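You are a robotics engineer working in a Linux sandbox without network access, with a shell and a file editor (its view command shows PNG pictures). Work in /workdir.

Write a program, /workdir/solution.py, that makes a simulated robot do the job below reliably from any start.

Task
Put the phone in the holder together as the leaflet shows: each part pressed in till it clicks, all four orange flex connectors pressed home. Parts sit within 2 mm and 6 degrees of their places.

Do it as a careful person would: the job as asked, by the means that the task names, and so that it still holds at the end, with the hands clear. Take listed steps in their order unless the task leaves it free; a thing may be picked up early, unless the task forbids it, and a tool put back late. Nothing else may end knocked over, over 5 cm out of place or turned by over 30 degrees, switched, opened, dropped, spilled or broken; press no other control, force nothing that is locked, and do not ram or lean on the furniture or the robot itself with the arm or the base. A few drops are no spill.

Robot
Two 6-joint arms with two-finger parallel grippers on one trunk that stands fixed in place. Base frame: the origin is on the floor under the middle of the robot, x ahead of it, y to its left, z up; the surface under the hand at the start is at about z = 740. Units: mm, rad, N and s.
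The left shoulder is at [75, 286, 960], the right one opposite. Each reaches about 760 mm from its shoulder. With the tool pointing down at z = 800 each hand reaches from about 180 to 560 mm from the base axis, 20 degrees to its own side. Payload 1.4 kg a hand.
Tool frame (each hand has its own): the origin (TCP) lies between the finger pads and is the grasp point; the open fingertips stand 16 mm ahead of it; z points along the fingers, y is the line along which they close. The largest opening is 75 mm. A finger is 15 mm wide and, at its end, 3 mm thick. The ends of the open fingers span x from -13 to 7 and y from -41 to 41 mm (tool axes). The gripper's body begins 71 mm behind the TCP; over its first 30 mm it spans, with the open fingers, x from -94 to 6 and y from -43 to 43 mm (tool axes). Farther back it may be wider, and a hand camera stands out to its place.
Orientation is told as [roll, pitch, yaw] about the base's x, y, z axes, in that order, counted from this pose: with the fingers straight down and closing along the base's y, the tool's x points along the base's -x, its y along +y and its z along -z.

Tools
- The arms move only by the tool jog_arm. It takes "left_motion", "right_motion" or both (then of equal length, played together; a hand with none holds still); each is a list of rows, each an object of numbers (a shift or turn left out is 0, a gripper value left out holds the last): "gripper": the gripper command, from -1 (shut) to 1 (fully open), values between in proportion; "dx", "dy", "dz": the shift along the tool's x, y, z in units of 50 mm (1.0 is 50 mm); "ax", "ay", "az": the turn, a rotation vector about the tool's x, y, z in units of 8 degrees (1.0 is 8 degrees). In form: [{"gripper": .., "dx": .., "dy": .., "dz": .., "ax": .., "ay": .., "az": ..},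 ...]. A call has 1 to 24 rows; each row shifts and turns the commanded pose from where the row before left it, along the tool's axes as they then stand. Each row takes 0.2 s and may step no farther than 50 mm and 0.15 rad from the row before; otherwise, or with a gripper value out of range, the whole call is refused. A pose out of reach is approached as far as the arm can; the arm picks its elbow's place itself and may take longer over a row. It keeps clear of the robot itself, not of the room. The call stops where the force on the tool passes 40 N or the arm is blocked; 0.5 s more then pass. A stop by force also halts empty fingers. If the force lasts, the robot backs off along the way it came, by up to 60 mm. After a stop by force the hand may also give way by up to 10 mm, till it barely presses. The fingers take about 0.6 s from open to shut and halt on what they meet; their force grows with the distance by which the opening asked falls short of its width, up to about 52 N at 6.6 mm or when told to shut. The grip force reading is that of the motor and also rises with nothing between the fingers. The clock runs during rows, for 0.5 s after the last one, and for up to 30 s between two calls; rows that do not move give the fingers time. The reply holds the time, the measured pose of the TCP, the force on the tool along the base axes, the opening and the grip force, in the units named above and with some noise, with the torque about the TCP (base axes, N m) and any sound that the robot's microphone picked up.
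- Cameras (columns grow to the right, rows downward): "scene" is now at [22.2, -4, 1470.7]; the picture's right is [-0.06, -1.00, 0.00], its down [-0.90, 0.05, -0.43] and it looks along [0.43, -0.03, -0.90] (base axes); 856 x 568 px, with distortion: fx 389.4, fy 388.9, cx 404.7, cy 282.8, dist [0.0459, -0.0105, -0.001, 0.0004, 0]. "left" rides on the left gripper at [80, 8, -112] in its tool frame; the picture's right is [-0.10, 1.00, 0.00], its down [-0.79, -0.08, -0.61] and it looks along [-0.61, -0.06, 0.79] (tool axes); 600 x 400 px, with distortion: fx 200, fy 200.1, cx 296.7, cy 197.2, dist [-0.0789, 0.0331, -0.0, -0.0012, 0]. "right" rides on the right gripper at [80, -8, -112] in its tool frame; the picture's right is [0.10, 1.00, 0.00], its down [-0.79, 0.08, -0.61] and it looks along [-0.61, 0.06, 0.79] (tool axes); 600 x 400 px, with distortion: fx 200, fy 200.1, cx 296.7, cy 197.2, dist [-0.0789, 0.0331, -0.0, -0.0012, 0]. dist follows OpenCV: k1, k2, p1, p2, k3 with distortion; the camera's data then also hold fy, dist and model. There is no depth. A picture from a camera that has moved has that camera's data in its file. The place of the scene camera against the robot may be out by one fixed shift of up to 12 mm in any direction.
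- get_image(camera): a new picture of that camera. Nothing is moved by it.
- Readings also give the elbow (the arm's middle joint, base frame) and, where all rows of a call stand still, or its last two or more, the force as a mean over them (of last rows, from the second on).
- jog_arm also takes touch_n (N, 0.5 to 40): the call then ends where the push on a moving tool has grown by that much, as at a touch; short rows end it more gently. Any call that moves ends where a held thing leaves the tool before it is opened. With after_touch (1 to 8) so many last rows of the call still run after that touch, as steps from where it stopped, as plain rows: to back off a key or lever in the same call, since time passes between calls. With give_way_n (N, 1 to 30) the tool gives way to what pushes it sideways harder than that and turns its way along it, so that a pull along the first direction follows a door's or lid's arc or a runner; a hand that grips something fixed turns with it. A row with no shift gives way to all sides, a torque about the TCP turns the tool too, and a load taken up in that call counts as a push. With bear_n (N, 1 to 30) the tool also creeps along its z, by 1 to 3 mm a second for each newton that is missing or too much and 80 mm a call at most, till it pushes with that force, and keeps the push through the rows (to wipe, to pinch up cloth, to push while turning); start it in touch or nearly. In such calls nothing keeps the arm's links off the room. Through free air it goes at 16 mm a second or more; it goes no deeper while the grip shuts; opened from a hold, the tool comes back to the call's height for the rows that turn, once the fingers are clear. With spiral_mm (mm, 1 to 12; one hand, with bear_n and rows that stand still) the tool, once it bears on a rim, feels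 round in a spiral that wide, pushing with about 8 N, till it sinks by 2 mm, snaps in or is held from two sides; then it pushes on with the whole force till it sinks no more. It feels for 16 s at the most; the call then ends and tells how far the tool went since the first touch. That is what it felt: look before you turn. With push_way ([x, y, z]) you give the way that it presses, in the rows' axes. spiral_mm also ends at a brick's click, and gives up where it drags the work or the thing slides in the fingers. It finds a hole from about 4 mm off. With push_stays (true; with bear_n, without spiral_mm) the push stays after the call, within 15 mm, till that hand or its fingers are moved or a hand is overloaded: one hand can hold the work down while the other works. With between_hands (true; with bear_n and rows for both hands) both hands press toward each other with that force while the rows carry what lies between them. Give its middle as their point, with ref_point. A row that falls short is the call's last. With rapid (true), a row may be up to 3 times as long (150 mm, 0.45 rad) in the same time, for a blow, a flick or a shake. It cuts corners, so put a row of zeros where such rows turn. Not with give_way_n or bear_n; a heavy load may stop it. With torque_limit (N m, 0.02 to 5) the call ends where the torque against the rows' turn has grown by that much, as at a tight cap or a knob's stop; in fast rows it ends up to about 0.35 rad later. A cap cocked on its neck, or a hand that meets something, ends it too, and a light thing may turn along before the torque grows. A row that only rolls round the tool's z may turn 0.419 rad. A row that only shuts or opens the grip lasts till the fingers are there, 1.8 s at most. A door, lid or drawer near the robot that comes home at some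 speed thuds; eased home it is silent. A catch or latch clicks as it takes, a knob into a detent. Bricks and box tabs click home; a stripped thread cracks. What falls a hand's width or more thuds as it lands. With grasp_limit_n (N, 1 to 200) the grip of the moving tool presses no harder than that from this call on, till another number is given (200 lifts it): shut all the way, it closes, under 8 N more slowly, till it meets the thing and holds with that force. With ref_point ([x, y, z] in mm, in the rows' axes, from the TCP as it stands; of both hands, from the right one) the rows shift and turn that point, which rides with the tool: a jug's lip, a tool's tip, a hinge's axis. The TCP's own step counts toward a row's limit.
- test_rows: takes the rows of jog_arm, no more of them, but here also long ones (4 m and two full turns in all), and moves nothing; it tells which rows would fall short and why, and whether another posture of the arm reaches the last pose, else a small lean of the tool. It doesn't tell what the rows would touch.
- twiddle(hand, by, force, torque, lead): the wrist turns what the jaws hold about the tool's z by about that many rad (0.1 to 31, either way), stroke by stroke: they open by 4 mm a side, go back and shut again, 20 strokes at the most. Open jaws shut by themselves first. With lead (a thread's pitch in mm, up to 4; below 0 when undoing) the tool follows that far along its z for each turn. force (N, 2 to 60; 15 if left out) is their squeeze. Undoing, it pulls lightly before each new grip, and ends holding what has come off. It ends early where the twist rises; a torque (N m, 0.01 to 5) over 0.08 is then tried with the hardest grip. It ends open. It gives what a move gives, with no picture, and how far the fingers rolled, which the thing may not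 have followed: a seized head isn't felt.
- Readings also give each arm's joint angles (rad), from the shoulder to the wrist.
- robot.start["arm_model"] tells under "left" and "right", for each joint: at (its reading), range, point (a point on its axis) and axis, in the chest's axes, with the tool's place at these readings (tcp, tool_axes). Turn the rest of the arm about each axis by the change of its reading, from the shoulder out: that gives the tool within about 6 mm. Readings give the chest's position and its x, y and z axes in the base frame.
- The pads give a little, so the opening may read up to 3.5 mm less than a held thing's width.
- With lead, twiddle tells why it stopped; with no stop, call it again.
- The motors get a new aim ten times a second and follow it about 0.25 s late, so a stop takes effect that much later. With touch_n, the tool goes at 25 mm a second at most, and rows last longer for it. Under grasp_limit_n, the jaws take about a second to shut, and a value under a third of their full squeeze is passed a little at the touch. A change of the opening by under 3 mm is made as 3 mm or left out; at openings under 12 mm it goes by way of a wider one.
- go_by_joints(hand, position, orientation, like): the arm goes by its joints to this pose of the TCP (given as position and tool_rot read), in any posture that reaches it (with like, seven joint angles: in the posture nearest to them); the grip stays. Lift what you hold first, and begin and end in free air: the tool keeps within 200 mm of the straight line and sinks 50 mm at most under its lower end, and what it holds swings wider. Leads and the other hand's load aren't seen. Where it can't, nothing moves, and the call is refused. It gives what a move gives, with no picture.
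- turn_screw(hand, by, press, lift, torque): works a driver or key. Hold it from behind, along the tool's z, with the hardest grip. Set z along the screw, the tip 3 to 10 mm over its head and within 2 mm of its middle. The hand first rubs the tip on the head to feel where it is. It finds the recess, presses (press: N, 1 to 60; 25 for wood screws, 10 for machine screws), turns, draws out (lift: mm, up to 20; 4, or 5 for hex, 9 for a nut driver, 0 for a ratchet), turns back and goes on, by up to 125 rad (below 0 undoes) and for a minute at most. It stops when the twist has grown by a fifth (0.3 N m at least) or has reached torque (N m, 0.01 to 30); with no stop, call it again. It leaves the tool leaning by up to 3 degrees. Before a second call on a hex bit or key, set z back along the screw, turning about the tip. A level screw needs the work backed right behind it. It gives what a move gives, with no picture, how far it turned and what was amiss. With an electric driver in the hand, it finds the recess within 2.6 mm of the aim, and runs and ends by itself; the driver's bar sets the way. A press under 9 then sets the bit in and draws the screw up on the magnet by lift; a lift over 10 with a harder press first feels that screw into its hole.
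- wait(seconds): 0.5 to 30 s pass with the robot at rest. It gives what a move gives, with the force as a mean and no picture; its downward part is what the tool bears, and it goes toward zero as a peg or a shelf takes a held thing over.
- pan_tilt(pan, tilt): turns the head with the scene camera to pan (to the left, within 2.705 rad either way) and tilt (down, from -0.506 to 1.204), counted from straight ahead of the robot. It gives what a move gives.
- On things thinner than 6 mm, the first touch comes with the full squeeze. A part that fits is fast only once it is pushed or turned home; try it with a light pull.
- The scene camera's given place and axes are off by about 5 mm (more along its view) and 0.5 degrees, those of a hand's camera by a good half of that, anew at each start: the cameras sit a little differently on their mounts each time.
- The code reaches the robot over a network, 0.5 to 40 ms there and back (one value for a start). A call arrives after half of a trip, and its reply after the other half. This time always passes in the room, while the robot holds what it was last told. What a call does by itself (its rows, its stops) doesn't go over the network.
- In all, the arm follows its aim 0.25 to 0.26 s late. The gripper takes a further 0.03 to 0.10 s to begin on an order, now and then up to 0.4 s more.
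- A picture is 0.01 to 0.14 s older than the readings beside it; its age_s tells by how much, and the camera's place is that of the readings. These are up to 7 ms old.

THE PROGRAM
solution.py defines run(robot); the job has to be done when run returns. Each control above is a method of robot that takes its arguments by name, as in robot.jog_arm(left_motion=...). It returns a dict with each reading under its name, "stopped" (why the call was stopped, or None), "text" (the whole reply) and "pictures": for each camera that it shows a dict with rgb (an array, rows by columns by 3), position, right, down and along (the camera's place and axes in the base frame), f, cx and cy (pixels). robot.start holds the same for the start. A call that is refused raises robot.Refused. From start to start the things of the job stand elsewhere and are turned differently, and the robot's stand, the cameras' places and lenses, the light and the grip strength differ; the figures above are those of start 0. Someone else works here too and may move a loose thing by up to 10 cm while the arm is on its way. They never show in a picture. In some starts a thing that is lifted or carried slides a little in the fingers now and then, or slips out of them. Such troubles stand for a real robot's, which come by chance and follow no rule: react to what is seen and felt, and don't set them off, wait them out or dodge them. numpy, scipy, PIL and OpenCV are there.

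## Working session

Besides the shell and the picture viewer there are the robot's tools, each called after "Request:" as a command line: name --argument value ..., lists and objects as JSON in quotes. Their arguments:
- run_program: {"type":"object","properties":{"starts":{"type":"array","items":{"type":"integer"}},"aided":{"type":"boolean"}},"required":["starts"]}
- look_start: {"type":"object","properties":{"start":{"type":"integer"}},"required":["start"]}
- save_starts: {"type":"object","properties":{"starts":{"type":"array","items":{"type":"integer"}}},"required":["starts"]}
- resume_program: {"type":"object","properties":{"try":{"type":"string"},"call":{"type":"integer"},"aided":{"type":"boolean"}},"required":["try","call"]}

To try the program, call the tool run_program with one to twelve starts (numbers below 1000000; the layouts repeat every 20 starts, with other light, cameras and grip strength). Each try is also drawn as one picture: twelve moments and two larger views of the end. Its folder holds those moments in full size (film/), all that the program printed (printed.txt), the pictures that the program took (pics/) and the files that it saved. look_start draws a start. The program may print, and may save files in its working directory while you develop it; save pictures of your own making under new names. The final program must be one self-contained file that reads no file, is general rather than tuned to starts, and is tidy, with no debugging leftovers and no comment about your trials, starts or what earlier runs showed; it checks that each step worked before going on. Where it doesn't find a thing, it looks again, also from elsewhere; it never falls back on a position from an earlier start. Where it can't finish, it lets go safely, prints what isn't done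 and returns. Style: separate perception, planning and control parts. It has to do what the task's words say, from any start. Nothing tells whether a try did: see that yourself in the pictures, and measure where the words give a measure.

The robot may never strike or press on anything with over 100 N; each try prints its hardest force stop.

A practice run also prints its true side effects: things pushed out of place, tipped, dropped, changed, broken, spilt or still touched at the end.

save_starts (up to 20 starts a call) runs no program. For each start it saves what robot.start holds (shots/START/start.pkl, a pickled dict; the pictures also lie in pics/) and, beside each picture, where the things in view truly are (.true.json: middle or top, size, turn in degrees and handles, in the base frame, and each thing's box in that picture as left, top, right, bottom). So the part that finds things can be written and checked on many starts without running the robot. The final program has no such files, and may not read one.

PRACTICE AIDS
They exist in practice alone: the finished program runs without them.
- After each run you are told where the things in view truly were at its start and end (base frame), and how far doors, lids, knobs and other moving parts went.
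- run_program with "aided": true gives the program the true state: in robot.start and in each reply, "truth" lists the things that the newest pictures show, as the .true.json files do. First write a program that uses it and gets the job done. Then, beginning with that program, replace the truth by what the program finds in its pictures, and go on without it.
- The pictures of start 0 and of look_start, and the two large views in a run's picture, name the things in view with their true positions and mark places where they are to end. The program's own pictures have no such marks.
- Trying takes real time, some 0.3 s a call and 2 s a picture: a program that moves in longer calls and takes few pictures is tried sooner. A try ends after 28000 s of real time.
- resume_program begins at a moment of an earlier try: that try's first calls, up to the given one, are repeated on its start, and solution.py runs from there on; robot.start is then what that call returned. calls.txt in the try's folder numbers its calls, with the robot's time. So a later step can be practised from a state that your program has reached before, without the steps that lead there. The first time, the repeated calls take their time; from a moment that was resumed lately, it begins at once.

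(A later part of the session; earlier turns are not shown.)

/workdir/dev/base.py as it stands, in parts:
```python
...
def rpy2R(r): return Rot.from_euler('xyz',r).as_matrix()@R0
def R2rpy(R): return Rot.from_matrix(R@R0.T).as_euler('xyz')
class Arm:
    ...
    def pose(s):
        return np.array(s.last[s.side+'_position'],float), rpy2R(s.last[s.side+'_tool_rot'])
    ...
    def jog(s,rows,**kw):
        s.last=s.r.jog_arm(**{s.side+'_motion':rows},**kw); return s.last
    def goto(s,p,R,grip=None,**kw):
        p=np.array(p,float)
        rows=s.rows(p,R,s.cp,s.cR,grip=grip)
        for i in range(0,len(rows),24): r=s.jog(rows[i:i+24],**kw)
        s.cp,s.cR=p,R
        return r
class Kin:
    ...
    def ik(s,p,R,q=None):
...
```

View /tmp/l.png

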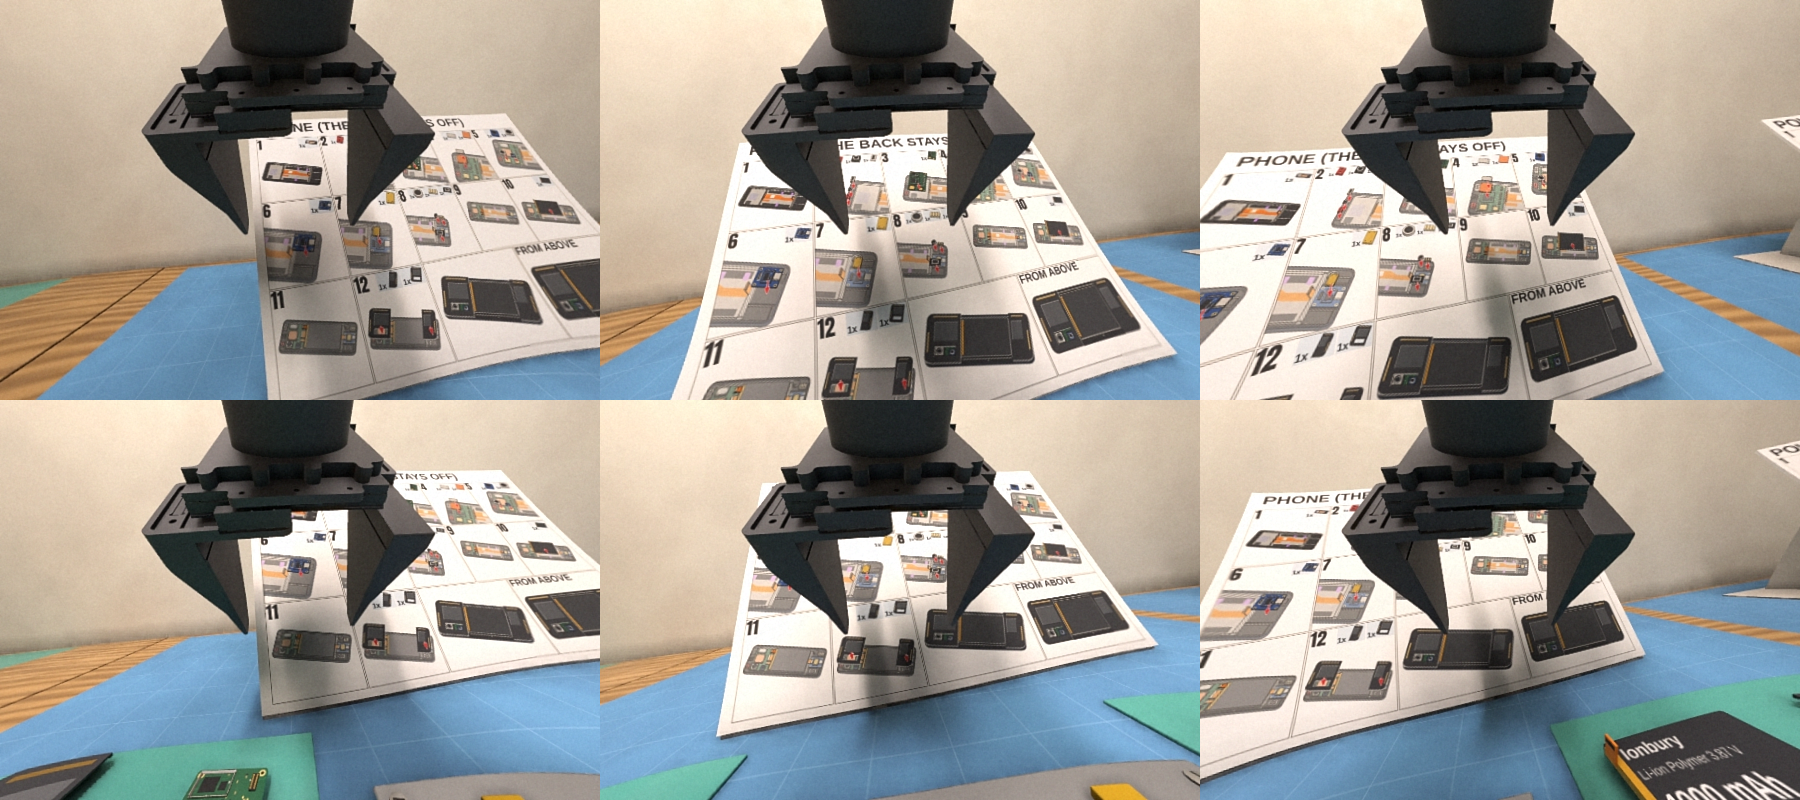

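```bash
cd /workdir && cat > dev/e3.py <<'E'
def run(robot):
    L=Arm(robot,'left'); Rr=Arm(robot,'right')
    log=[]
    def shot(a,tag):
        a.jog([{}])
        r=robot.get_image(camera=a.side)
        p,R=a.pose()
        print(tag,'cmd',a.cp.round(1),'err',(p-a.cp).round(1),(R2rpy(R)-R2rpy(a.cR)).round(3),a.last[a.side+'_force'],a.last['stopped'])
        log.append(dict(tag=tag,side=a.side,pic=r['pictures'][a.side],state={k:v for k,v in a.last.items() if k!='pictures'},truth=r.get('truth')))
    Rr.goto([300,-300,950],rpy2R([0,0,0]))
    L.goto([350,150,900],rpy2R([0,0,0]))
    L.goto([500,270,1080],rpy2R([0,-1.4,0]))
    for y,x,z in [(290,640,1065),(220,640,1065),(150,640,1065),(80,640,1065),(10,640,1065)]:
        L.goto([x,y,z],rpy2R([0,-1.45,0])); shot(L,'leaf')
    L.goto([540,10,1065],rpy2R([0,-1.45,0]))
    for y,x,z in [(10,570,985),(80,570,985),(150,570,985),(220,570,985),(290,570,985)]:
        L.goto([x,y,z],rpy2R([0,-1.45,0])); shot(L,'leaf')
    L.goto([450,150,900],rpy2R([0,-0.6,0]))
    for y in [205,150,95]:
        L.goto([470,y,815],rpy2R([0,-0.6,0])); shot(L,'phone')
    for y in [95,150,205]:
        L.goto([470,y,790],rpy2R([0,-0.55,0])); shot(L,'phone')
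    for y in [205,150,95]:
        L.goto([440,y,790],rpy2R([0,-0.2,0])); shot(L,'phone')
    pickle.dump(log,open('log.pkl','wb'))
E
cat dev/base.py dev/e3.py > solution.py
```

```text
(no output)
```

Request:
run_program --starts '[6]'

```text
start 6: the program ran to its end; ended at 40 s after 62 calls; force stops 0; side effects: none; picture: runs/005_start6/film.png
truly, at the start (base frame, mm): selfie camera middle [261.0, 305.0, 752.0], turned -82.0 degrees; earpiece middle [264.0, 396.0, 745.0], turned -96.0 degrees; light sensor middle [261.0, 425.0, 752.0], turned -85.0 degrees; logic board middle [421.0, 320.0, 751.0], turned -94.0 degrees; copper shield middle [312.0, 304.0, 751.0], turned -83.0 degrees; tin shield middle [331.0, 423.0, 744.0], turned -83.0 degrees; main camera middle [355.0, 318.0, 745.0], turned -89.0 degrees; wide-angle camera middle [364.0, 375.0, 752.0], turned -95.0 degrees; port board middle [264.0, -13.0, 752.0], turned -85.0 degrees; brass shield middle [306.0, -59.0, 744.0], turned -95.0 degrees; vibration motor middle [264.0, -137.0, 752.0], turned -90.0 degrees; loudspeaker middle [360.0, -50.0, 745.0], turned -104.0 degrees; earphone jack middle [346.0, -134.0, 745.0], turned -82.0 degrees; pouch battery middle [418.0, -33.0, 752.0], turned -87.0 degrees; camera cover middle [434.0, 425.0, 750.0], turned -90.0 degrees; speaker cover middle [418.0, -137.0, 750.0], turned -94.0 degrees
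truly, at the end (base frame, mm): logic board middle [421.0, 320.0, 751.0], turned -94.0 degrees; copper shield middle [312.0, 304.0, 751.0], turned -83.0 degrees; main camera middle [355.0, 318.0, 745.0], turned -89.0 degrees; wide-angle camera middle [364.0, 375.0, 752.0], turned -95.0 degrees; port board middle [264.0, -13.0, 752.0], turned -85.0 degrees; brass shield middle [306.0, -59.0, 744.0], turned -95.0 degrees; vibration motor middle [264.0, -137.0, 752.0], turned -90.0 degrees; loudspeaker middle [360.0, -50.0, 745.0], turned -104.0 degrees; earphone jack middle [346.0, -134.0, 745.0], turned -82.0 degrees; pouch battery middle [418.0, -33.0, 752.0], turned -87.0 degrees; camera cover middle [434.0, 425.0, 750.0], turned -90.0 degrees; speaker cover middle [418.0, -137.0, 750.0], turned -94.0 degrees; port connector middle [376.0, 105.0, 766.0], turned to 120.0 degrees (shut 0.0, open 125.0); phone frame middle [376.0, 150.0, 757.0], turned -90.0 degrees; pouch battery connector middle [437.0, 6.0, 760.0], turned to 95.0 degrees (shut 0.0, open 125.0); display connector middle [381.0, 178.0, 765.0], turned to 120.0 degrees (shut 0.0, open 125.0)
truly, parts that move: display connector turns from 0 (shut) to 125 (open) degrees: 120 at the start, 120 to 120 on the way, 120 at the end; port connector turns from 0 (shut) to 125 (open) degrees: 120 at the start, 120 to 120 on the way, 120 at the end; pouch battery connector turns from 0 (shut) to 125 (open) degrees: 95 at the start, 95 to 95 on the way, 95 at the end
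leaf cmd [ 640.  290. 1065.] err [-1.5  0.6 -1.5] [-0.045  0.014  0.049] [-7.2, -0.7, -0.5] None
leaf cmd [ 640.  220. 1065.] err [-0.8  0.4  1.8] [ 0.04   0.    -0.049] [-5.8, 0.7, -1.2] None
leaf cmd [ 640.  150. 1065.] err [ 0.6 -0.6  4. ] [ 0.003 -0.009 -0.012] [-3.1, 1.1, 0.9] None
leaf cmd [ 640.   80. 1065.] err [ 0.  -0.1  4.1] [-0.017 -0.013  0.009] [-8.2, 4.4, -1.3] None
leaf cmd [ 640.   10. 1065.] err [ 0.1 -0.7  4.8] [-0.044 -0.012  0.033] [-5.5, 4.5, -0.1] None
leaf cmd [570.  10. 985.] err [-0.4  2.3  0.4] [ 0.031  0.005 -0.026] [0.6, 0.1, 2.5] None
leaf cmd [570.  80. 985.] err [ 0.   1.6 -4.7] [ 0.016  0.014 -0.01 ] [5.4, -3.8, -1.6] None
leaf cmd [570. 150. 985.] err [ 0.2  1.2 -4.6] [-0.004  0.015  0.011] [6.3, -2.3, -2.2] None
leaf cmd [570. 220. 985.] err [ 0.3  1.2 -4.4] [-0.03   0.017  0.035] [6.3, -1.1, -0.8] None
leaf cmd [570. 290. 985.] err [ 0.4  1.2 -4.3] [-0.05   0.017  0.056] [6.0, -0.3, -2.3] None
phone cmd [470. 205. 815.] err [-1.   0.8  0.7] [0.004 0.006 0.007] [-2.2, 0.3, 3.0] None
phone cmd [470. 150. 815.] err [ 1.5 -2.1  2.5] [-0.009 -0.008 -0.005] [-5.7, 2.9, 0.9] None
phone cmd [470.  95. 815.] err [ 1.  -2.3  1.9] [-0.009 -0.004 -0.007] [-5.1, 4.0, 1.2] None
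phone cmd [470.  95. 790.] err [1.4 0.3 2.9] [ 0.008 -0.014 -0.011] [-4.4, 2.8, 1.3] None
phone cmd [470. 150. 790.] err [-2.6  1.6 -1.1] [0.011 0.007 0.002] [5.0, -1.8, -3.5] None
phone cmd [470. 205. 790.] err [-2.2  1.3 -0.9] [0.009 0.009 0.004] [5.5, -2.0, -2.9] None
phone cmd [440. 205. 790.] err [1.7 0.5 1.9] [ 0.003 -0.011 -0.006] [-3.3, -0.6, 1.5] None
phone cmd [440. 150. 790.] err [ 1.  -1.2  1.3] [-0.01  -0.006 -0.005] [-6.6, 1.8, 1.3] None
phone cmd [440.  95. 790.] err [ 1.8 -0.9  2.1] [-0.013 -0.006 -0.005] [-5.4, 1.8, 1.0] None
```

```bash
cd /workdir; ls runs/005_start6; python3 - <<'E'
import cv2, numpy as np,glob,pickle
log=pickle.load(open('/workdir/runs/005_start6/log.pkl','rb'))
ims=[l['pic']['rgb'][::-1,::-1,::-1] for l in log]
cv2.imwrite('/tmp/l.png',np.vstack([np.hstack([i[200:] for i in ims[:3]]),np.hstack([i[200:] for i in ims[3:6]]),np.hstack([i[200:] for i in ims[6:9]])]))
cv2.imwrite('/tmp/p.png',np.vstack([np.hstack([i[150:] for i in ims[10:13]]),np.hstack([i[150:] for i in ims[13:16][::-1]]),np.hstack([i[150:] for i in ims[16:19]])]))
E
```

```text
calls.txt
film
film.png
log.pkl
pics
printed.txt
solution.py
```

View /tmp/l.png

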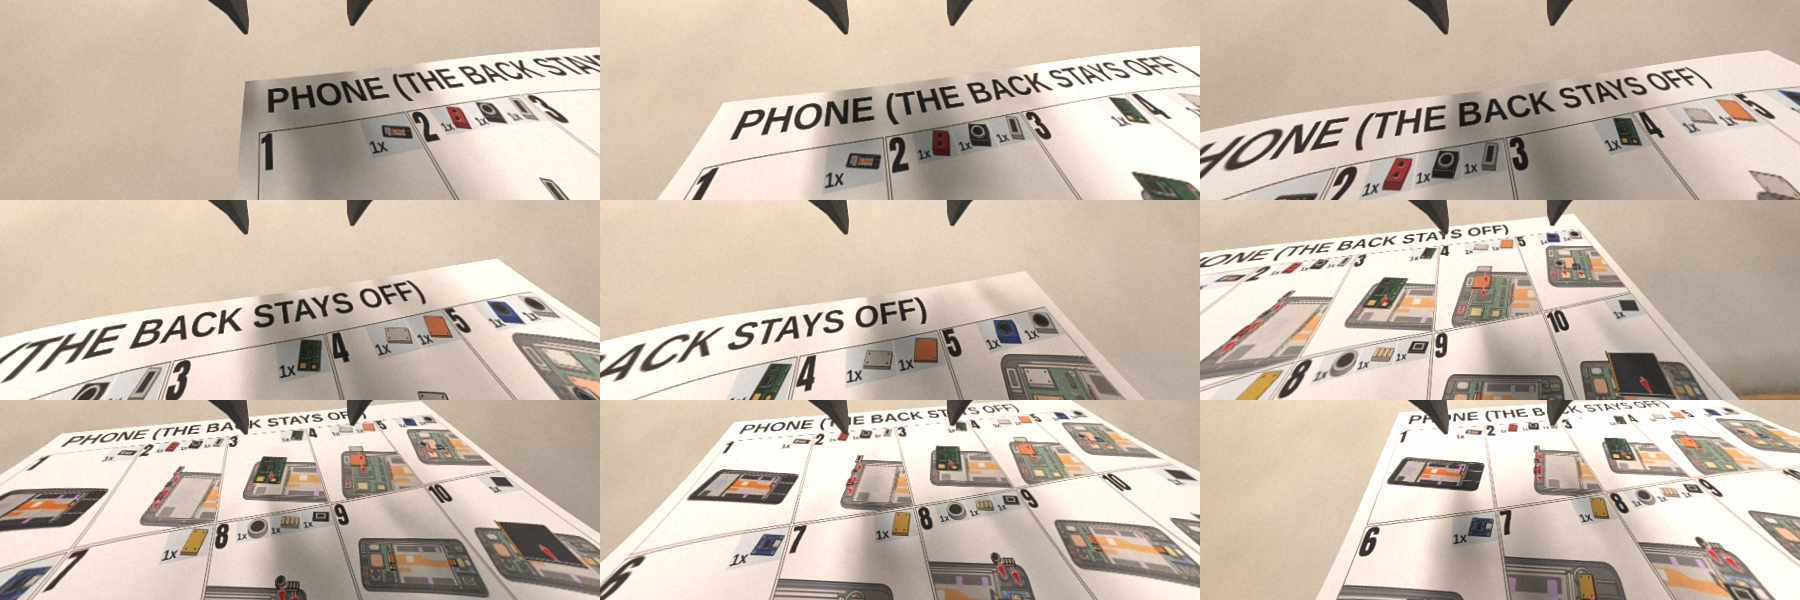

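View /tmp/p.png

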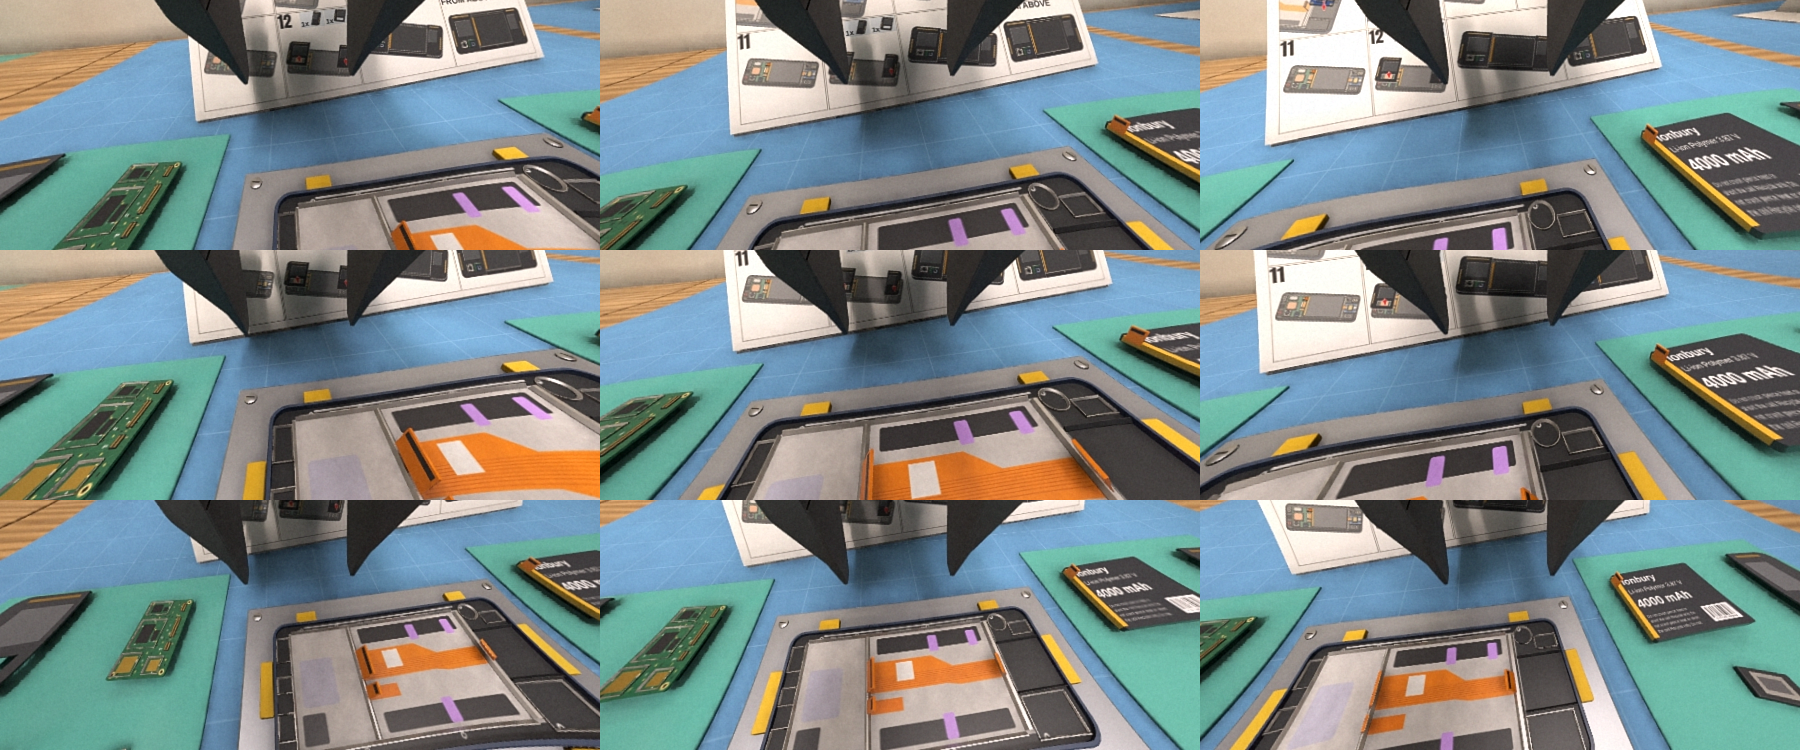

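```bash
cd /workdir && cat > dev/e4.py <<'E'
def run(robot):
    L=Arm(robot,'left'); Rr=Arm(robot,'right')
    K={s:Kin(robot.start['arm_model'][s]) for s in ('left','right')}
    log=[]
    def shot(a,tag):
        a.jog([{}])
        r=robot.get_image(camera=a.side)
        p,R=a.pose()
        print(tag,'cmd',a.cp.round(1),'err',(p-a.cp).round(1),a.last['stopped'])
        log.append(dict(tag=tag,side=a.side,pic=r['pictures'][a.side],state={k:v for k,v in a.last.items() if k!='pictures'},truth=r.get('truth')))
    def view(a,cam,pitch,yaw,tag,roll=0):
        R=rpy2R([roll,pitch,yaw]); p=np.array(cam,float)-R@np.array([80,8 if a.side=='left' else -8,-112.])
        if K[a.side].ik(p,R)[1]>0.5: print('unreach',cam,pitch,yaw); return
        low=min((p+R@np.array([x,y,16.]))[2] for x in(-13,7) for y in(-41,41))
        if low<776: print('low',cam,pitch,yaw,low); return
        a.goto(p,R); shot(a,tag)
    Rr.goto([300,-300,950],rpy2R([0,0,0]))
    L.goto([350,150,900],rpy2R([0,0,0]))
    L.goto([500,270,1080],rpy2R([0,-1.4,0]))
    for y,x,z in [(230,610,1030),(150,610,1030),(70,610,1030),(0,620,1030)]:
        L.goto([x,y,z],rpy2R([0,-1.45,0])); shot(L,'leaf')
    L.goto([530,10,1030],rpy2R([0,-1.45,0]))
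    for y,x,z in [(60,560,950),(140,560,950),(220,555,950),(290,550,950)]:
        L.goto([x,y,z],rpy2R([0,-1.3,0])); shot(L,'leaf')
    L.goto([450,150,900],rpy2R([0,-0.6,0]))
    for x in (290,325):
      for y in [215,180,150,120,85][::1 if x==290 else -1]:
        view(L,[x,y,836],-0.6,0,'phone')
    for y in [215,150,85]:
        view(L,[335,y,880],-0.25,0,'phone')
    for y in [85,150,215]:
        view(L,[340,y,910],0.0,0,'phone')
    for y in [215,150,85]:
        view(L,[370,y,940],0.2,0,'phone')
    for y in [170,220,270]:
        view(L,[376,y,875],-0.3,-1.57,'phone')
    for y in [200,250]:
        view(L,[330,y,875],-0.3,-0.8,'phone')
    L.goto([400,150,860],rpy2R([0,0,0]))
    for y in [100,160]:
        view(L,[330,y,895],-0.15,0.6,'phone')
    L.goto([400,300,860],rpy2R([0,0,0]))
    for x in (200,250,300,350):
      for y in [310,370,425]:
        view(L,[x,y,825],-0.65,0,'lmat')
    for x in (350,290,230):
      for y in [320,410]:
        view(L,[x,y,905],-0.05,0,'lmat')
    L.goto([300,400,950],rpy2R([0,0,0]))
    Rr.goto([350,-80,900],rpy2R([0,0,0]))
    for x in (200,250,300,350):
      for y in [-135,-75,-20]:
        view(Rr,[x,y,825],-0.65,0,'rmat')
    for x in (350,290,230):
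      for y in [-120,-30]:
        view(Rr,[x,y,905],-0.05,0,'rmat')
    for y in [40,85,130]:
        view(Rr,[320,y,850],-0.5,0.3,'phone')
    for y in [30,80]:
        view(Rr,[376,y,875],-0.3,1.4,'phone')
    pickle.dump(log,open('log.pkl','wb'))
E
cat dev/base.py dev/e4.py > solution.py
```

```text
(no output)
```

Request:
run_program --starts '[6]' --aided true

```text
start 6: the program ran to its end; ended at 63 s after 93 calls; force stops 0; side effects: none; picture: runs/006_start6/film.png
truly, at the start (base frame, mm): selfie camera middle [261.0, 305.0, 752.0], turned -82.0 degrees; earpiece middle [264.0, 396.0, 745.0], turned -96.0 degrees; light sensor middle [261.0, 425.0, 752.0], turned -85.0 degrees; logic board middle [421.0, 320.0, 751.0], turned -94.0 degrees; copper shield middle [312.0, 304.0, 751.0], turned -83.0 degrees; tin shield middle [331.0, 423.0, 744.0], turned -83.0 degrees; main camera middle [355.0, 318.0, 745.0], turned -89.0 degrees; wide-angle camera middle [364.0, 375.0, 752.0], turned -95.0 degrees; port board middle [264.0, -13.0, 752.0], turned -85.0 degrees; brass shield middle [306.0, -59.0, 744.0], turned -95.0 degrees; vibration motor middle [264.0, -137.0, 752.0], turned -90.0 degrees; loudspeaker middle [360.0, -50.0, 745.0], turned -104.0 degrees; earphone jack middle [346.0, -134.0, 745.0], turned -82.0 degrees; pouch battery middle [418.0, -33.0, 752.0], turned -87.0 degrees; camera cover middle [434.0, 425.0, 750.0], turned -90.0 degrees; speaker cover middle [418.0, -137.0, 750.0], turned -94.0 degrees
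truly, at the end (base frame, mm): selfie camera middle [261.0, 305.0, 752.0], turned -82.0 degrees; earpiece middle [264.0, 396.0, 745.0], turned -96.0 degrees; light sensor middle [261.0, 425.0, 752.0], turned -85.0 degrees; logic board middle [421.0, 320.0, 751.0], turned -94.0 degrees; copper shield middle [312.0, 304.0, 751.0], turned -83.0 degrees; tin shield middle [331.0, 423.0, 744.0], turned -83.0 degrees; main camera middle [355.0, 318.0, 745.0], turned -89.0 degrees; wide-angle camera middle [364.0, 375.0, 752.0], turned -95.0 degrees; port board middle [264.0, -13.0, 752.0], turned -85.0 degrees; brass shield middle [306.0, -59.0, 744.0], turned -95.0 degrees; vibration motor middle [264.0, -137.0, 752.0], turned -90.0 degrees; loudspeaker middle [360.0, -50.0, 745.0], turned -104.0 degrees; earphone jack middle [346.0, -134.0, 745.0], turned -82.0 degrees; pouch battery middle [418.0, -33.0, 752.0], turned -87.0 degrees; camera cover middle [434.0, 425.0, 750.0], turned -90.0 degrees; speaker cover middle [418.0, -137.0, 750.0], turned -94.0 degrees
truly, parts that move: port connector turns from 0 (shut) to 125 (open) degrees: 120 at the start, 120 to 120 on the way, 120 at the end; display connector turns from 0 (shut) to 125 (open) degrees: 120 at the start, 120 to 120 on the way, 120 at the end; fingerprint connector turns from 0 (shut) to 125 (open) degrees: 120 at the start, 120 to 120 on the way, 120 at the end
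1.1 -1.1] None
phone cmd [426.2 207.  814.3] err [2.  0.4 1.1] None
phone cmd [426.2 142.  814.3] err [2.3 0.6 1. ] None
phone cmd [426.2  77.  814.3] err [1.9 1.1 1. ] None
low [376, 170, 875] -0.3 -1.57 774.2899044782002
low [376, 220, 875] -0.3 -1.57 774.2899044782002
low [376, 270, 875] -0.3 -1.57 774.2899044782002
low [330, 200, 875] -0.3 -0.8 774.2899044782002
low [330, 250, 875] -0.3 -0.8 774.2899044782002
phone cmd [413.6 147.5 796.2] err [-1.3 -0.4  1.9] None
phone cmd [413.6 207.5 796.2] err [-2.   1.7 -1.8] None
low [200, 310, 825] -0.65 0 767.2798814044518
low [200, 370, 825] -0.65 0 767.2798814044518
low [200, 425, 825] -0.65 0 767.2798814044518
low [250, 310, 825] -0.65 0 767.2798814044518
low [250, 370, 825] -0.65 0 767.2798814044518
low [250, 425, 825] -0.65 0 767.2798814044518
low [300, 310, 825] -0.65 0 767.2798814044518
low [300, 370, 825] -0.65 0 767.2798814044518
low [300, 425, 825] -0.65 0 767.2798814044518
low [350, 310, 825] -0.65 0 767.2798814044518
low [350, 370, 825] -0.65 0 767.2798814044518
low [350, 425, 825] -0.65 0 767.2798814044518
lmat cmd [435.5 312.  797.1] err [-2.1  1.6  1.4] None
lmat cmd [435.5 402.  797.1] err [2.1 3.1 1.5] None
lmat cmd [375.5 312.  797.1] err [-3.1 -0.1 -0.6] None
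lmat cmd [375.5 402.  797.1] err [0.8 0.9 1. ] None
lmat cmd [315.5 312.  797.1] err [-2.8 -0.6  0.2] None
lmat cmd [315.5 402.  797.1] err [-0.8  2.   1.4] None
low [200, -135, 825] -0.65 0 767.2798814044518
low [200, -75, 825] -0.65 0 767.2798814044518
low [200, -20, 825] -0.65 0 767.2798814044518
low [250, -135, 825] -0.65 0 767.2798814044518
low [250, -75, 825] -0.65 0 767.2798814044518
low [250, -20, 825] -0.65 0 767.2798814044518
low [300, -135, 825] -0.65 0 767.2798814044518
low [300, -75, 825] -0.65 0 767.2798814044518
low [300, -20, 825] -0.65 0 767.2798814044518
low [350, -135, 825] -0.65 0 767.2798814044518
low [350, -75, 825] -0.65 0 767.2798814044518
low [350, -20, 825] -0.65 0 767.2798814044518
rmat cmd [ 435.5 -112.   797.1] err [-2.   1.4  2. ] None
rmat cmd [435.5 -22.  797.1] err [0.8 2.3 2.4] None
rmat cmd [ 375.5 -112.   797.1] err [-2.4  0.9 -1.6] None
rmat cmd [375.5 -22.  797.1] err [-0.2  1.2  1.7] None
rmat cmd [ 315.5 -112.   797.1] err [-1.2  0.7 -0.2] None
rmat cmd [315.5 -22.  797.1] err [-0.5  2.3  1.8] None
low [320, 40, 850] -0.5 0.3 772.6674963961392
low [320, 85, 850] -0.5 0.3 772.6674963961392
unreach [320, 130, 850] -0.5 0.3
low [376, 30, 875] -0.3 1.4 774.2899044782002
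unreach [376, 80, 875] -0.3 1.4
```

```bash
cd /workdir; grep -v low runs/006_start6/printed.txt | cut -c1-60 | cat -n | head -24; python3 - <<'E'
import cv2, numpy as np,glob,pickle
log=pickle.load(open('/workdir/runs/006_start6/log.pkl','rb'))
ims=[l['pic']['rgb'][::-1,::-1,::-1] for l in log]
cv2.imwrite('/tmp/l.png',cv2.resize(np.vstack([np.hstack([i[220:] for i in ims[k:k+2]]) for k in (0,2,4,6)]),None,fx=1.6,fy=1.6,interpolation=cv2.INTER_CUBIC))
print([(i,l['tag']) for i,l in enumerate(log)])
E
python3 - <<'E'
s=open('/workdir/dev/e4.py').read()
a=s.index("    L.goto([500,270,1080]"); b=s.index("    for x in (290,325)")
s=s[:a]+s[b:]
s=s.replace("if low<776:","if low<776: p[2]+=max(0,(773 if tag=='phone' else 763)-low)\n        if 0:")
a=s.index("    for y in [85,150,215]:"); b=s.index("    for y in [170,220,270]")
s=s[:a]+s[b:]
a=s.index("    for y in [100,160]:"); b=s.index("    L.goto([400,300,860]")
s=s[:a]+s[b:]
s=s.replace("for x in (350,290,230):","for x in ():")
open('/workdir/dev/e5.py','w').write(s)
E
cat dev/base.py dev/e5.py > solution.py
```

```text
     1	leaf cmd [ 610.  230. 1030.] err [-1.5 -0.7 -1.1] None
     2	leaf cmd [ 610.  150. 1030.] err [-0.1 -0.2  3.9] None
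     3	leaf cmd [ 610.   70. 1030.] err [ 0.4 -0.4  3.9] None
     4	leaf cmd [ 620.    0. 1030.] err [0.  0.2 4.9] None
     5	leaf cmd [560.  60. 950.] err [-0.7  2.3  1.3] None
     6	leaf cmd [560. 140. 950.] err [-0.2  1.3 -4.8] None
     7	leaf cmd [555. 220. 950.] err [ 0.   1.5 -4. ] None
     8	leaf cmd [550. 290. 950.] err [-0.1  1.6 -3.9] None
     9	phone cmd [420.  77. 798.] err [2.  0.6 1.5] None
    10	phone cmd [420. 142. 798.] err [-1.7  1.3 -1.1] None
    11	phone cmd [420. 207. 798.] err [-1.6  1.1 -1.1] None
    12	phone cmd [426.2 207.  814.3] err [2.  0.4 1.1] None
    13	phone cmd [426.2 142.  814.3] err [2.3 0.6 1. ] None
    14	phone cmd [426.2  77.  814.3] err [1.9 1.1 1. ] None
    15	phone cmd [413.6 147.5 796.2] err [-1.3 -0.4  1.9] None
    16	phone cmd [413.6 207.5 796.2] err [-2.   1.7 -1.8] None
    17	lmat cmd [435.5 312.  797.1] err [-2.1  1.6  1.4] None
    18	lmat cmd [435.5 402.  797.1] err [2.1 3.1 1.5] None
    19	lmat cmd [375.5 312.  797.1] err [-3.1 -0.1 -0.6] None
    20	lmat cmd [375.5 402.  797.1] err [0.8 0.9 1. ] None
    21	lmat cmd [315.5 312.  797.1] err [-2.8 -0.6  0.2] None
    22	lmat cmd [315.5 402.  797.1] err [-0.8  2.   1.4] None
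    23	rmat cmd [ 435.5 -112.   797.1] err [-2.   1.4  2. ] None
    24	rmat cmd [435.5 -22.  797.1] err [0.8 2.3 2.4] None
[(0, 'leaf'), (1, 'leaf'), (2, 'leaf'), (3, 'leaf'), (4, 'leaf'), (5, 'leaf'), (6, 'leaf'), (7, 'leaf'), (8, 'phone'), (9, 'phone'), (10, 'phone'), (11, 'phone'), (12, 'phone'), (13, 'phone'), (14, 'phone'), (15, 'phone'), (16, 'lmat'), (17, 'lmat'), (18, 'lmat'), (19, 'lmat'), (20, 'lmat'), (21, 'lmat'), (22, 'rmat'), (23, 'rmat'), (24, 'rmat'), (25, 'rmat'), (26, 'rmat'), (27, 'rmat')]
```

View /tmp/l.png

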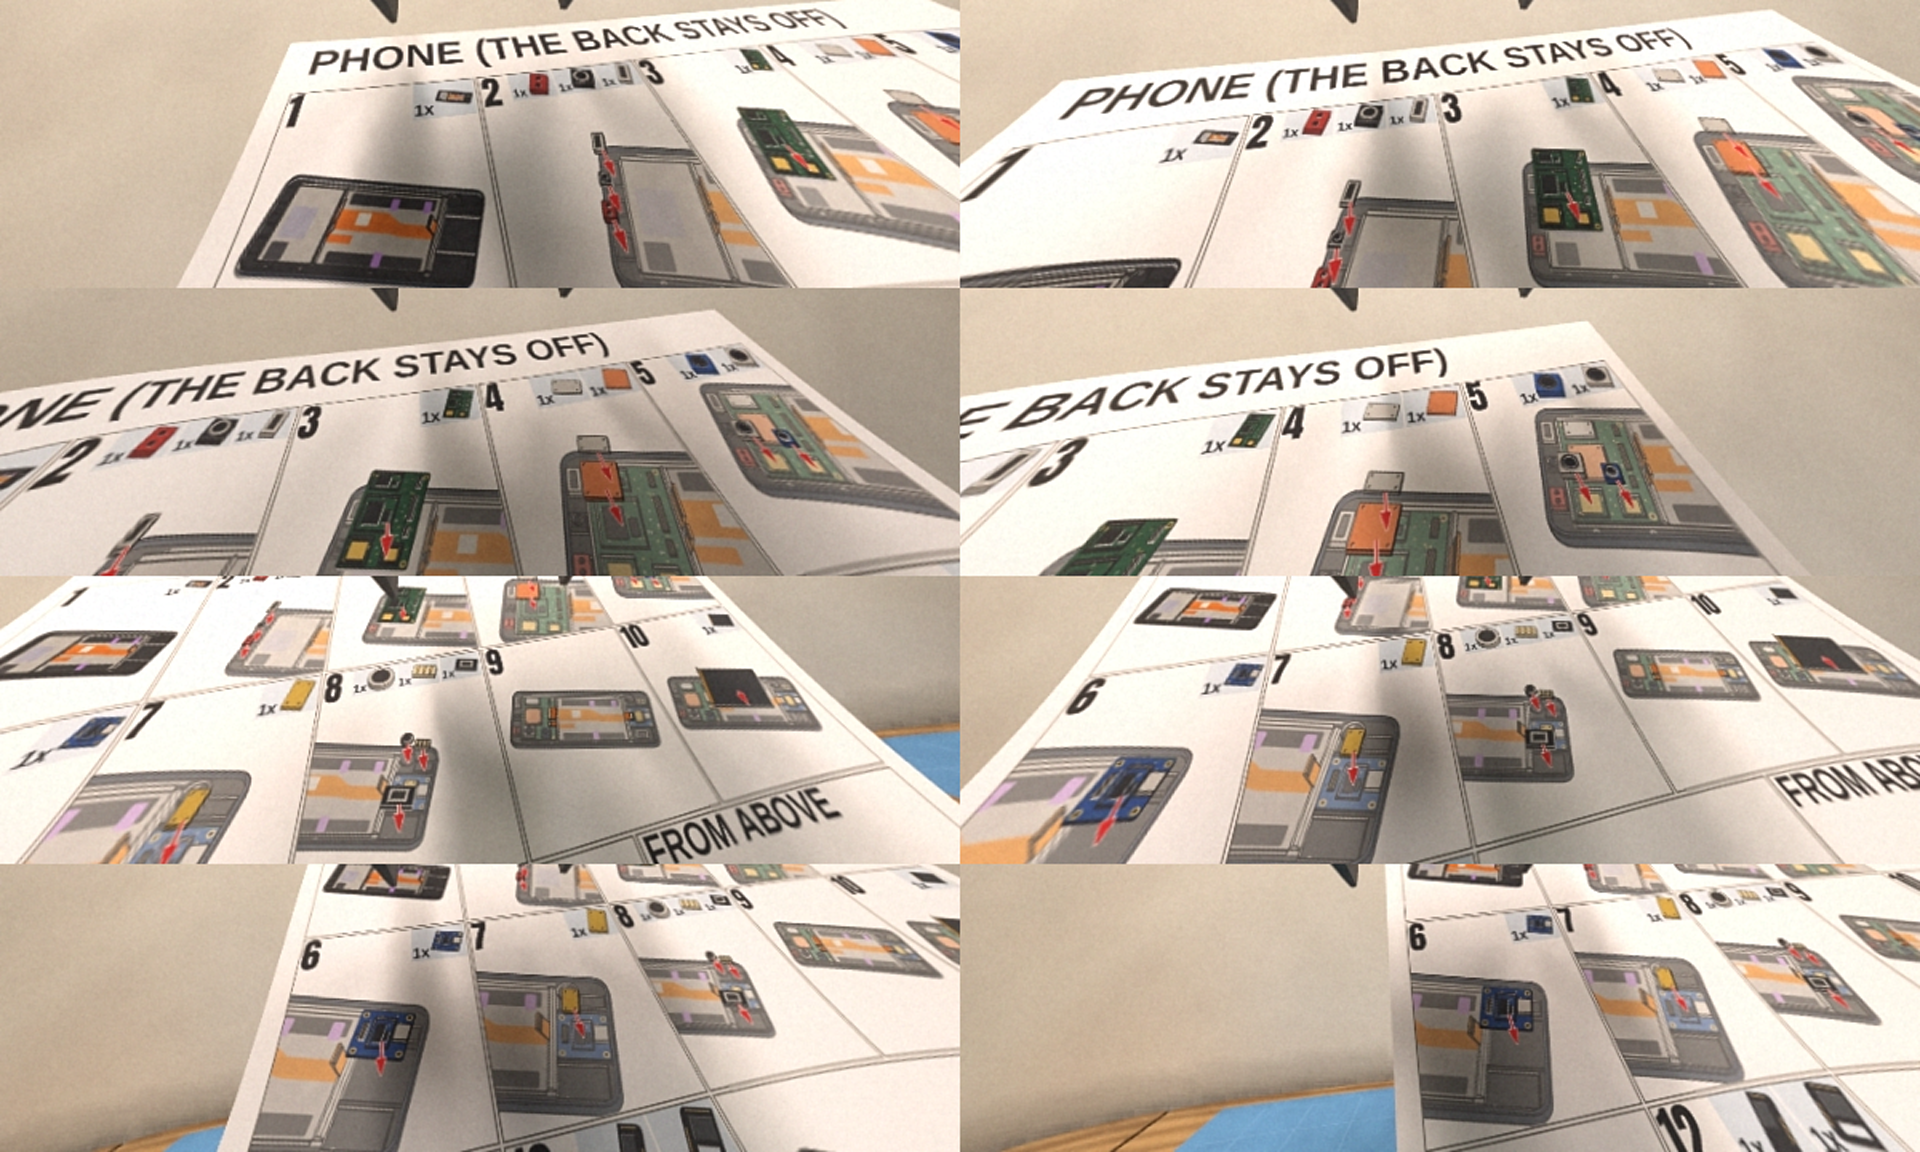

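Request:
run_program --starts '[6]' --aided true

```text
start 6: the program ran to its end; ended at 89 s after 141 calls; force stops 0; side effects: none; picture: runs/007_start6/film.png
truly, at the start (base frame, mm): selfie camera middle [261.0, 305.0, 752.0], turned -82.0 degrees; earpiece middle [264.0, 396.0, 745.0], turned -96.0 degrees; light sensor middle [261.0, 425.0, 752.0], turned -85.0 degrees; logic board middle [421.0, 320.0, 751.0], turned -94.0 degrees; copper shield middle [312.0, 304.0, 751.0], turned -83.0 degrees; tin shield middle [331.0, 423.0, 744.0], turned -83.0 degrees; main camera middle [355.0, 318.0, 745.0], turned -89.0 degrees; wide-angle camera middle [364.0, 375.0, 752.0], turned -95.0 degrees; port board middle [264.0, -13.0, 752.0], turned -85.0 degrees; brass shield middle [306.0, -59.0, 744.0], turned -95.0 degrees; vibration motor middle [264.0, -137.0, 752.0], turned -90.0 degrees; loudspeaker middle [360.0, -50.0, 745.0], turned -104.0 degrees; earphone jack middle [346.0, -134.0, 745.0], turned -82.0 degrees; pouch battery middle [418.0, -33.0, 752.0], turned -87.0 degrees; camera cover middle [434.0, 425.0, 750.0], turned -90.0 degrees; speaker cover middle [418.0, -137.0, 750.0], turned -94.0 degrees
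truly, at the end (base frame, mm): earpiece middle [264.0, 396.0, 745.0], turned -96.0 degrees; logic board middle [421.0, 320.0, 751.0], turned -94.0 degrees; copper shield middle [312.0, 304.0, 751.0], turned -83.0 degrees; tin shield middle [331.0, 423.0, 744.0], turned -83.0 degrees; main camera middle [355.0, 318.0, 745.0], turned -89.0 degrees; wide-angle camera middle [364.0, 375.0, 752.0], turned -95.0 degrees; port board middle [264.0, -13.0, 752.0], turned -85.0 degrees; brass shield middle [306.0, -59.0, 744.0], turned -95.0 degrees; loudspeaker middle [360.0, -50.0, 745.0], turned -104.0 degrees; camera cover middle [434.0, 425.0, 750.0], turned -90.0 degrees; speaker cover middle [418.0, -137.0, 750.0], turned -94.0 degrees; port connector middle [376.0, 105.0, 766.0], turned to 120.0 degrees (shut 0.0, open 125.0); phone frame middle [376.0, 150.0, 757.0], turned -90.0 degrees; display connector middle [381.0, 178.0, 765.0], turned to 120.0 degrees (shut 0.0, open 125.0); fingerprint connector middle [366.0, 178.0, 765.0], turned to 120.0 degrees (shut 0.0, open 125.0); phone leaflet middle [617.0, 113.0, 873.0], turned -84.0 degrees
truly, parts that move: display connector turns from 0 (shut) to 125 (open) degrees: 120 at the start, 120 to 120 on the way, 120 at the end; port connector turns from 0 (shut) to 125 (open) degrees: 120 at the start, 120 to 120 on the way, 120 at the end; pouch battery connector turns from 0 (shut) to 125 (open) degrees: 95 at the start, 91.3 to 105.2 on the way, 105.2 at the end; fingerprint connector turns from 0 (shut) to 125 (open) degrees: 120 at the start, 120 to 120 on the way, 120 at the end
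rr [-1.8 -0.8  0.9] None
phone cmd [419.3 172.  790.2] err [ 0.9 -1.7  1.6] None
phone cmd [419.3 142.  790.2] err [ 0.2 -1.3  1.7] None
phone cmd [419.3 112.  790.2] err [ 0.  -1.2  1.5] None
phone cmd [419.3  77.  790.2] err [ 0.  -0.6  1.5] None
phone cmd [454.3  77.  790.2] err [2.1 0.3 2.7] None
phone cmd [454.3 112.  790.2] err [-1.7  2.6 -1.7] None
phone cmd [454.3 142.  790.2] err [-1.8  2.4 -1.6] None
phone cmd [454.3 172.  790.2] err [-1.7  2.  -1.1] None
phone cmd [454.3 207.  790.2] err [-2.1  1.3 -1.8] None
phone cmd [440.2 207.  791.3] err [1.8 0.4 1.9] None
phone cmd [440.2 142.  791.3] err [ 2.  -1.   0.8] None
phone cmd [440.2  77.  791.3] err [ 0.8 -1.4  0.8] None
phone cmd [368.1  60.5 791.6] err [ 1.2  0.7 -1.4] None
phone cmd [368.1 110.5 791.6] err [-1.2  2.2 -1.6] None
phone cmd [368.1 160.5 791.6] err [-2.1  1.4 -1.5] None
phone cmd [400.6 115.9 791.6] err [-0.9 -0.1  1. ] None
phone cmd [400.6 165.9 791.6] err [-2.5  1.9 -1.8] None
lmat cmd [331.5 302.  784.3] err [-2.7 -0.1 -1.9] None
lmat cmd [331.5 362.  784.3] err [0.4 1.4 0.8] None
lmat cmd [331.5 417.  784.3] err [0.1 1.8 0.8] None
lmat cmd [381.5 302.  784.3] err [-0.8 -0.8  0.7] None
lmat cmd [381.5 362.  784.3] err [1.4 1.3 2. ] None
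lmat cmd [381.5 417.  784.3] err [0.6 1.4 1.9] None
lmat cmd [431.5 302.  784.3] err [ 1.6 -0.5  1.7] None
lmat cmd [431.5 362.  784.3] err [1.5 1.8 1.5] None
lmat cmd [431.5 417.  784.3] err [1.9 2.6 1.9] None
lmat cmd [481.5 302.  784.3] err [ 2.  -0.9  1.2] None
lmat cmd [481.5 362.  784.3] err [2.2 1.4 0.9] None
lmat cmd [481.5 417.  784.3] err [2.  1.5 2.2] None
rmat cmd [ 331.5 -127.   784.3] err [-2.3  0.5 -0.2] None
rmat cmd [331.5 -67.  784.3] err [-2.1  2.6  0. ] None
rmat cmd [331.5 -12.  784.3] err [-1.8  2.3  1.5] None
rmat cmd [ 381.5 -127.   784.3] err [-2.2 -1.  -2. ] None
rmat cmd [381.5 -67.  784.3] err [-1.1  2.8  1.6] None
rmat cmd [381.5 -12.  784.3] err [-1.2  2.6  0.8] None
rmat cmd [ 431.5 -127.   784.3] err [-2.6 -0.5 -1.7] None
rmat cmd [431.5 -67.  784.3] err [-0.5  3.1  1.5] None
rmat cmd [431.5 -12.  784.3] err [0.1 3.4 1.4] None
rmat cmd [ 481.5 -127.   784.3] err [-2.8 -0.4 -2.2] None
rmat cmd [481.5 -67.  784.3] err [-0.5  3.1  1.5] None
rmat cmd [481.5 -12.  784.3] err [0.2 3.  2.2] None
phone cmd [436.   84.3 790.4] err [1.1 2.1 2.6] None
phone cmd [436.  129.3 790.4] err [-0.6  2.8  2.8] None
unreach [320, 130, 850] -0.5 0.3
phone cmd [386.7 139.3 791.6] err [1.9 1.9 1.4] None
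unreach [376, 80, 875] -0.3 1.4
```

```bash
cd /workdir; ls runs; python3 - <<'E'
import cv2, numpy as np,glob,pickle
log=pickle.load(open('/workdir/runs/007_start6/log.pkl','rb'))
print([(i,l['tag']) for i,l in enumerate(log)])
ims=[l['pic']['rgb'][::-1,::-1,::-1] for l in log]
cv2.imwrite('/tmp/l.png',cv2.resize(np.vstack([np.hstack([ims[i][200:] for i in k]) for k in ((0,2),(4,6),(10,12),(14,15))]),None,fx=1.6,fy=1.6,interpolation=cv2.INTER_CUBIC))
E
```

```text
002_start1
003_start4
004_start6
005_start6
006_start6
007_start6
[(0, 'phone'), (1, 'phone'), (2, 'phone'), (3, 'phone'), (4, 'phone'), (5, 'phone'), (6, 'phone'), (7, 'phone'), (8, 'phone'), (9, 'phone'), (10, 'phone'), (11, 'phone'), (12, 'phone'), (13, 'phone'), (14, 'phone'), (15, 'phone'), (16, 'phone'), (17, 'phone'), (18, 'lmat'), (19, 'lmat'), (20, 'lmat'), (21, 'lmat'), (22, 'lmat'), (23, 'lmat'), (24, 'lmat'), (25, 'lmat'), (26, 'lmat'), (27, 'lmat'), (28, 'lmat'), (29, 'lmat'), (30, 'rmat'), (31, 'rmat'), (32, 'rmat'), (33, 'rmat'), (34, 'rmat'), (35, 'rmat'), (36, 'rmat'), (37, 'rmat'), (38, 'rmat'), (39, 'rmat'), (40, 'rmat'), (41, 'rmat'), (42, 'phone'), (43, 'phone'), (44, 'phone')]
```

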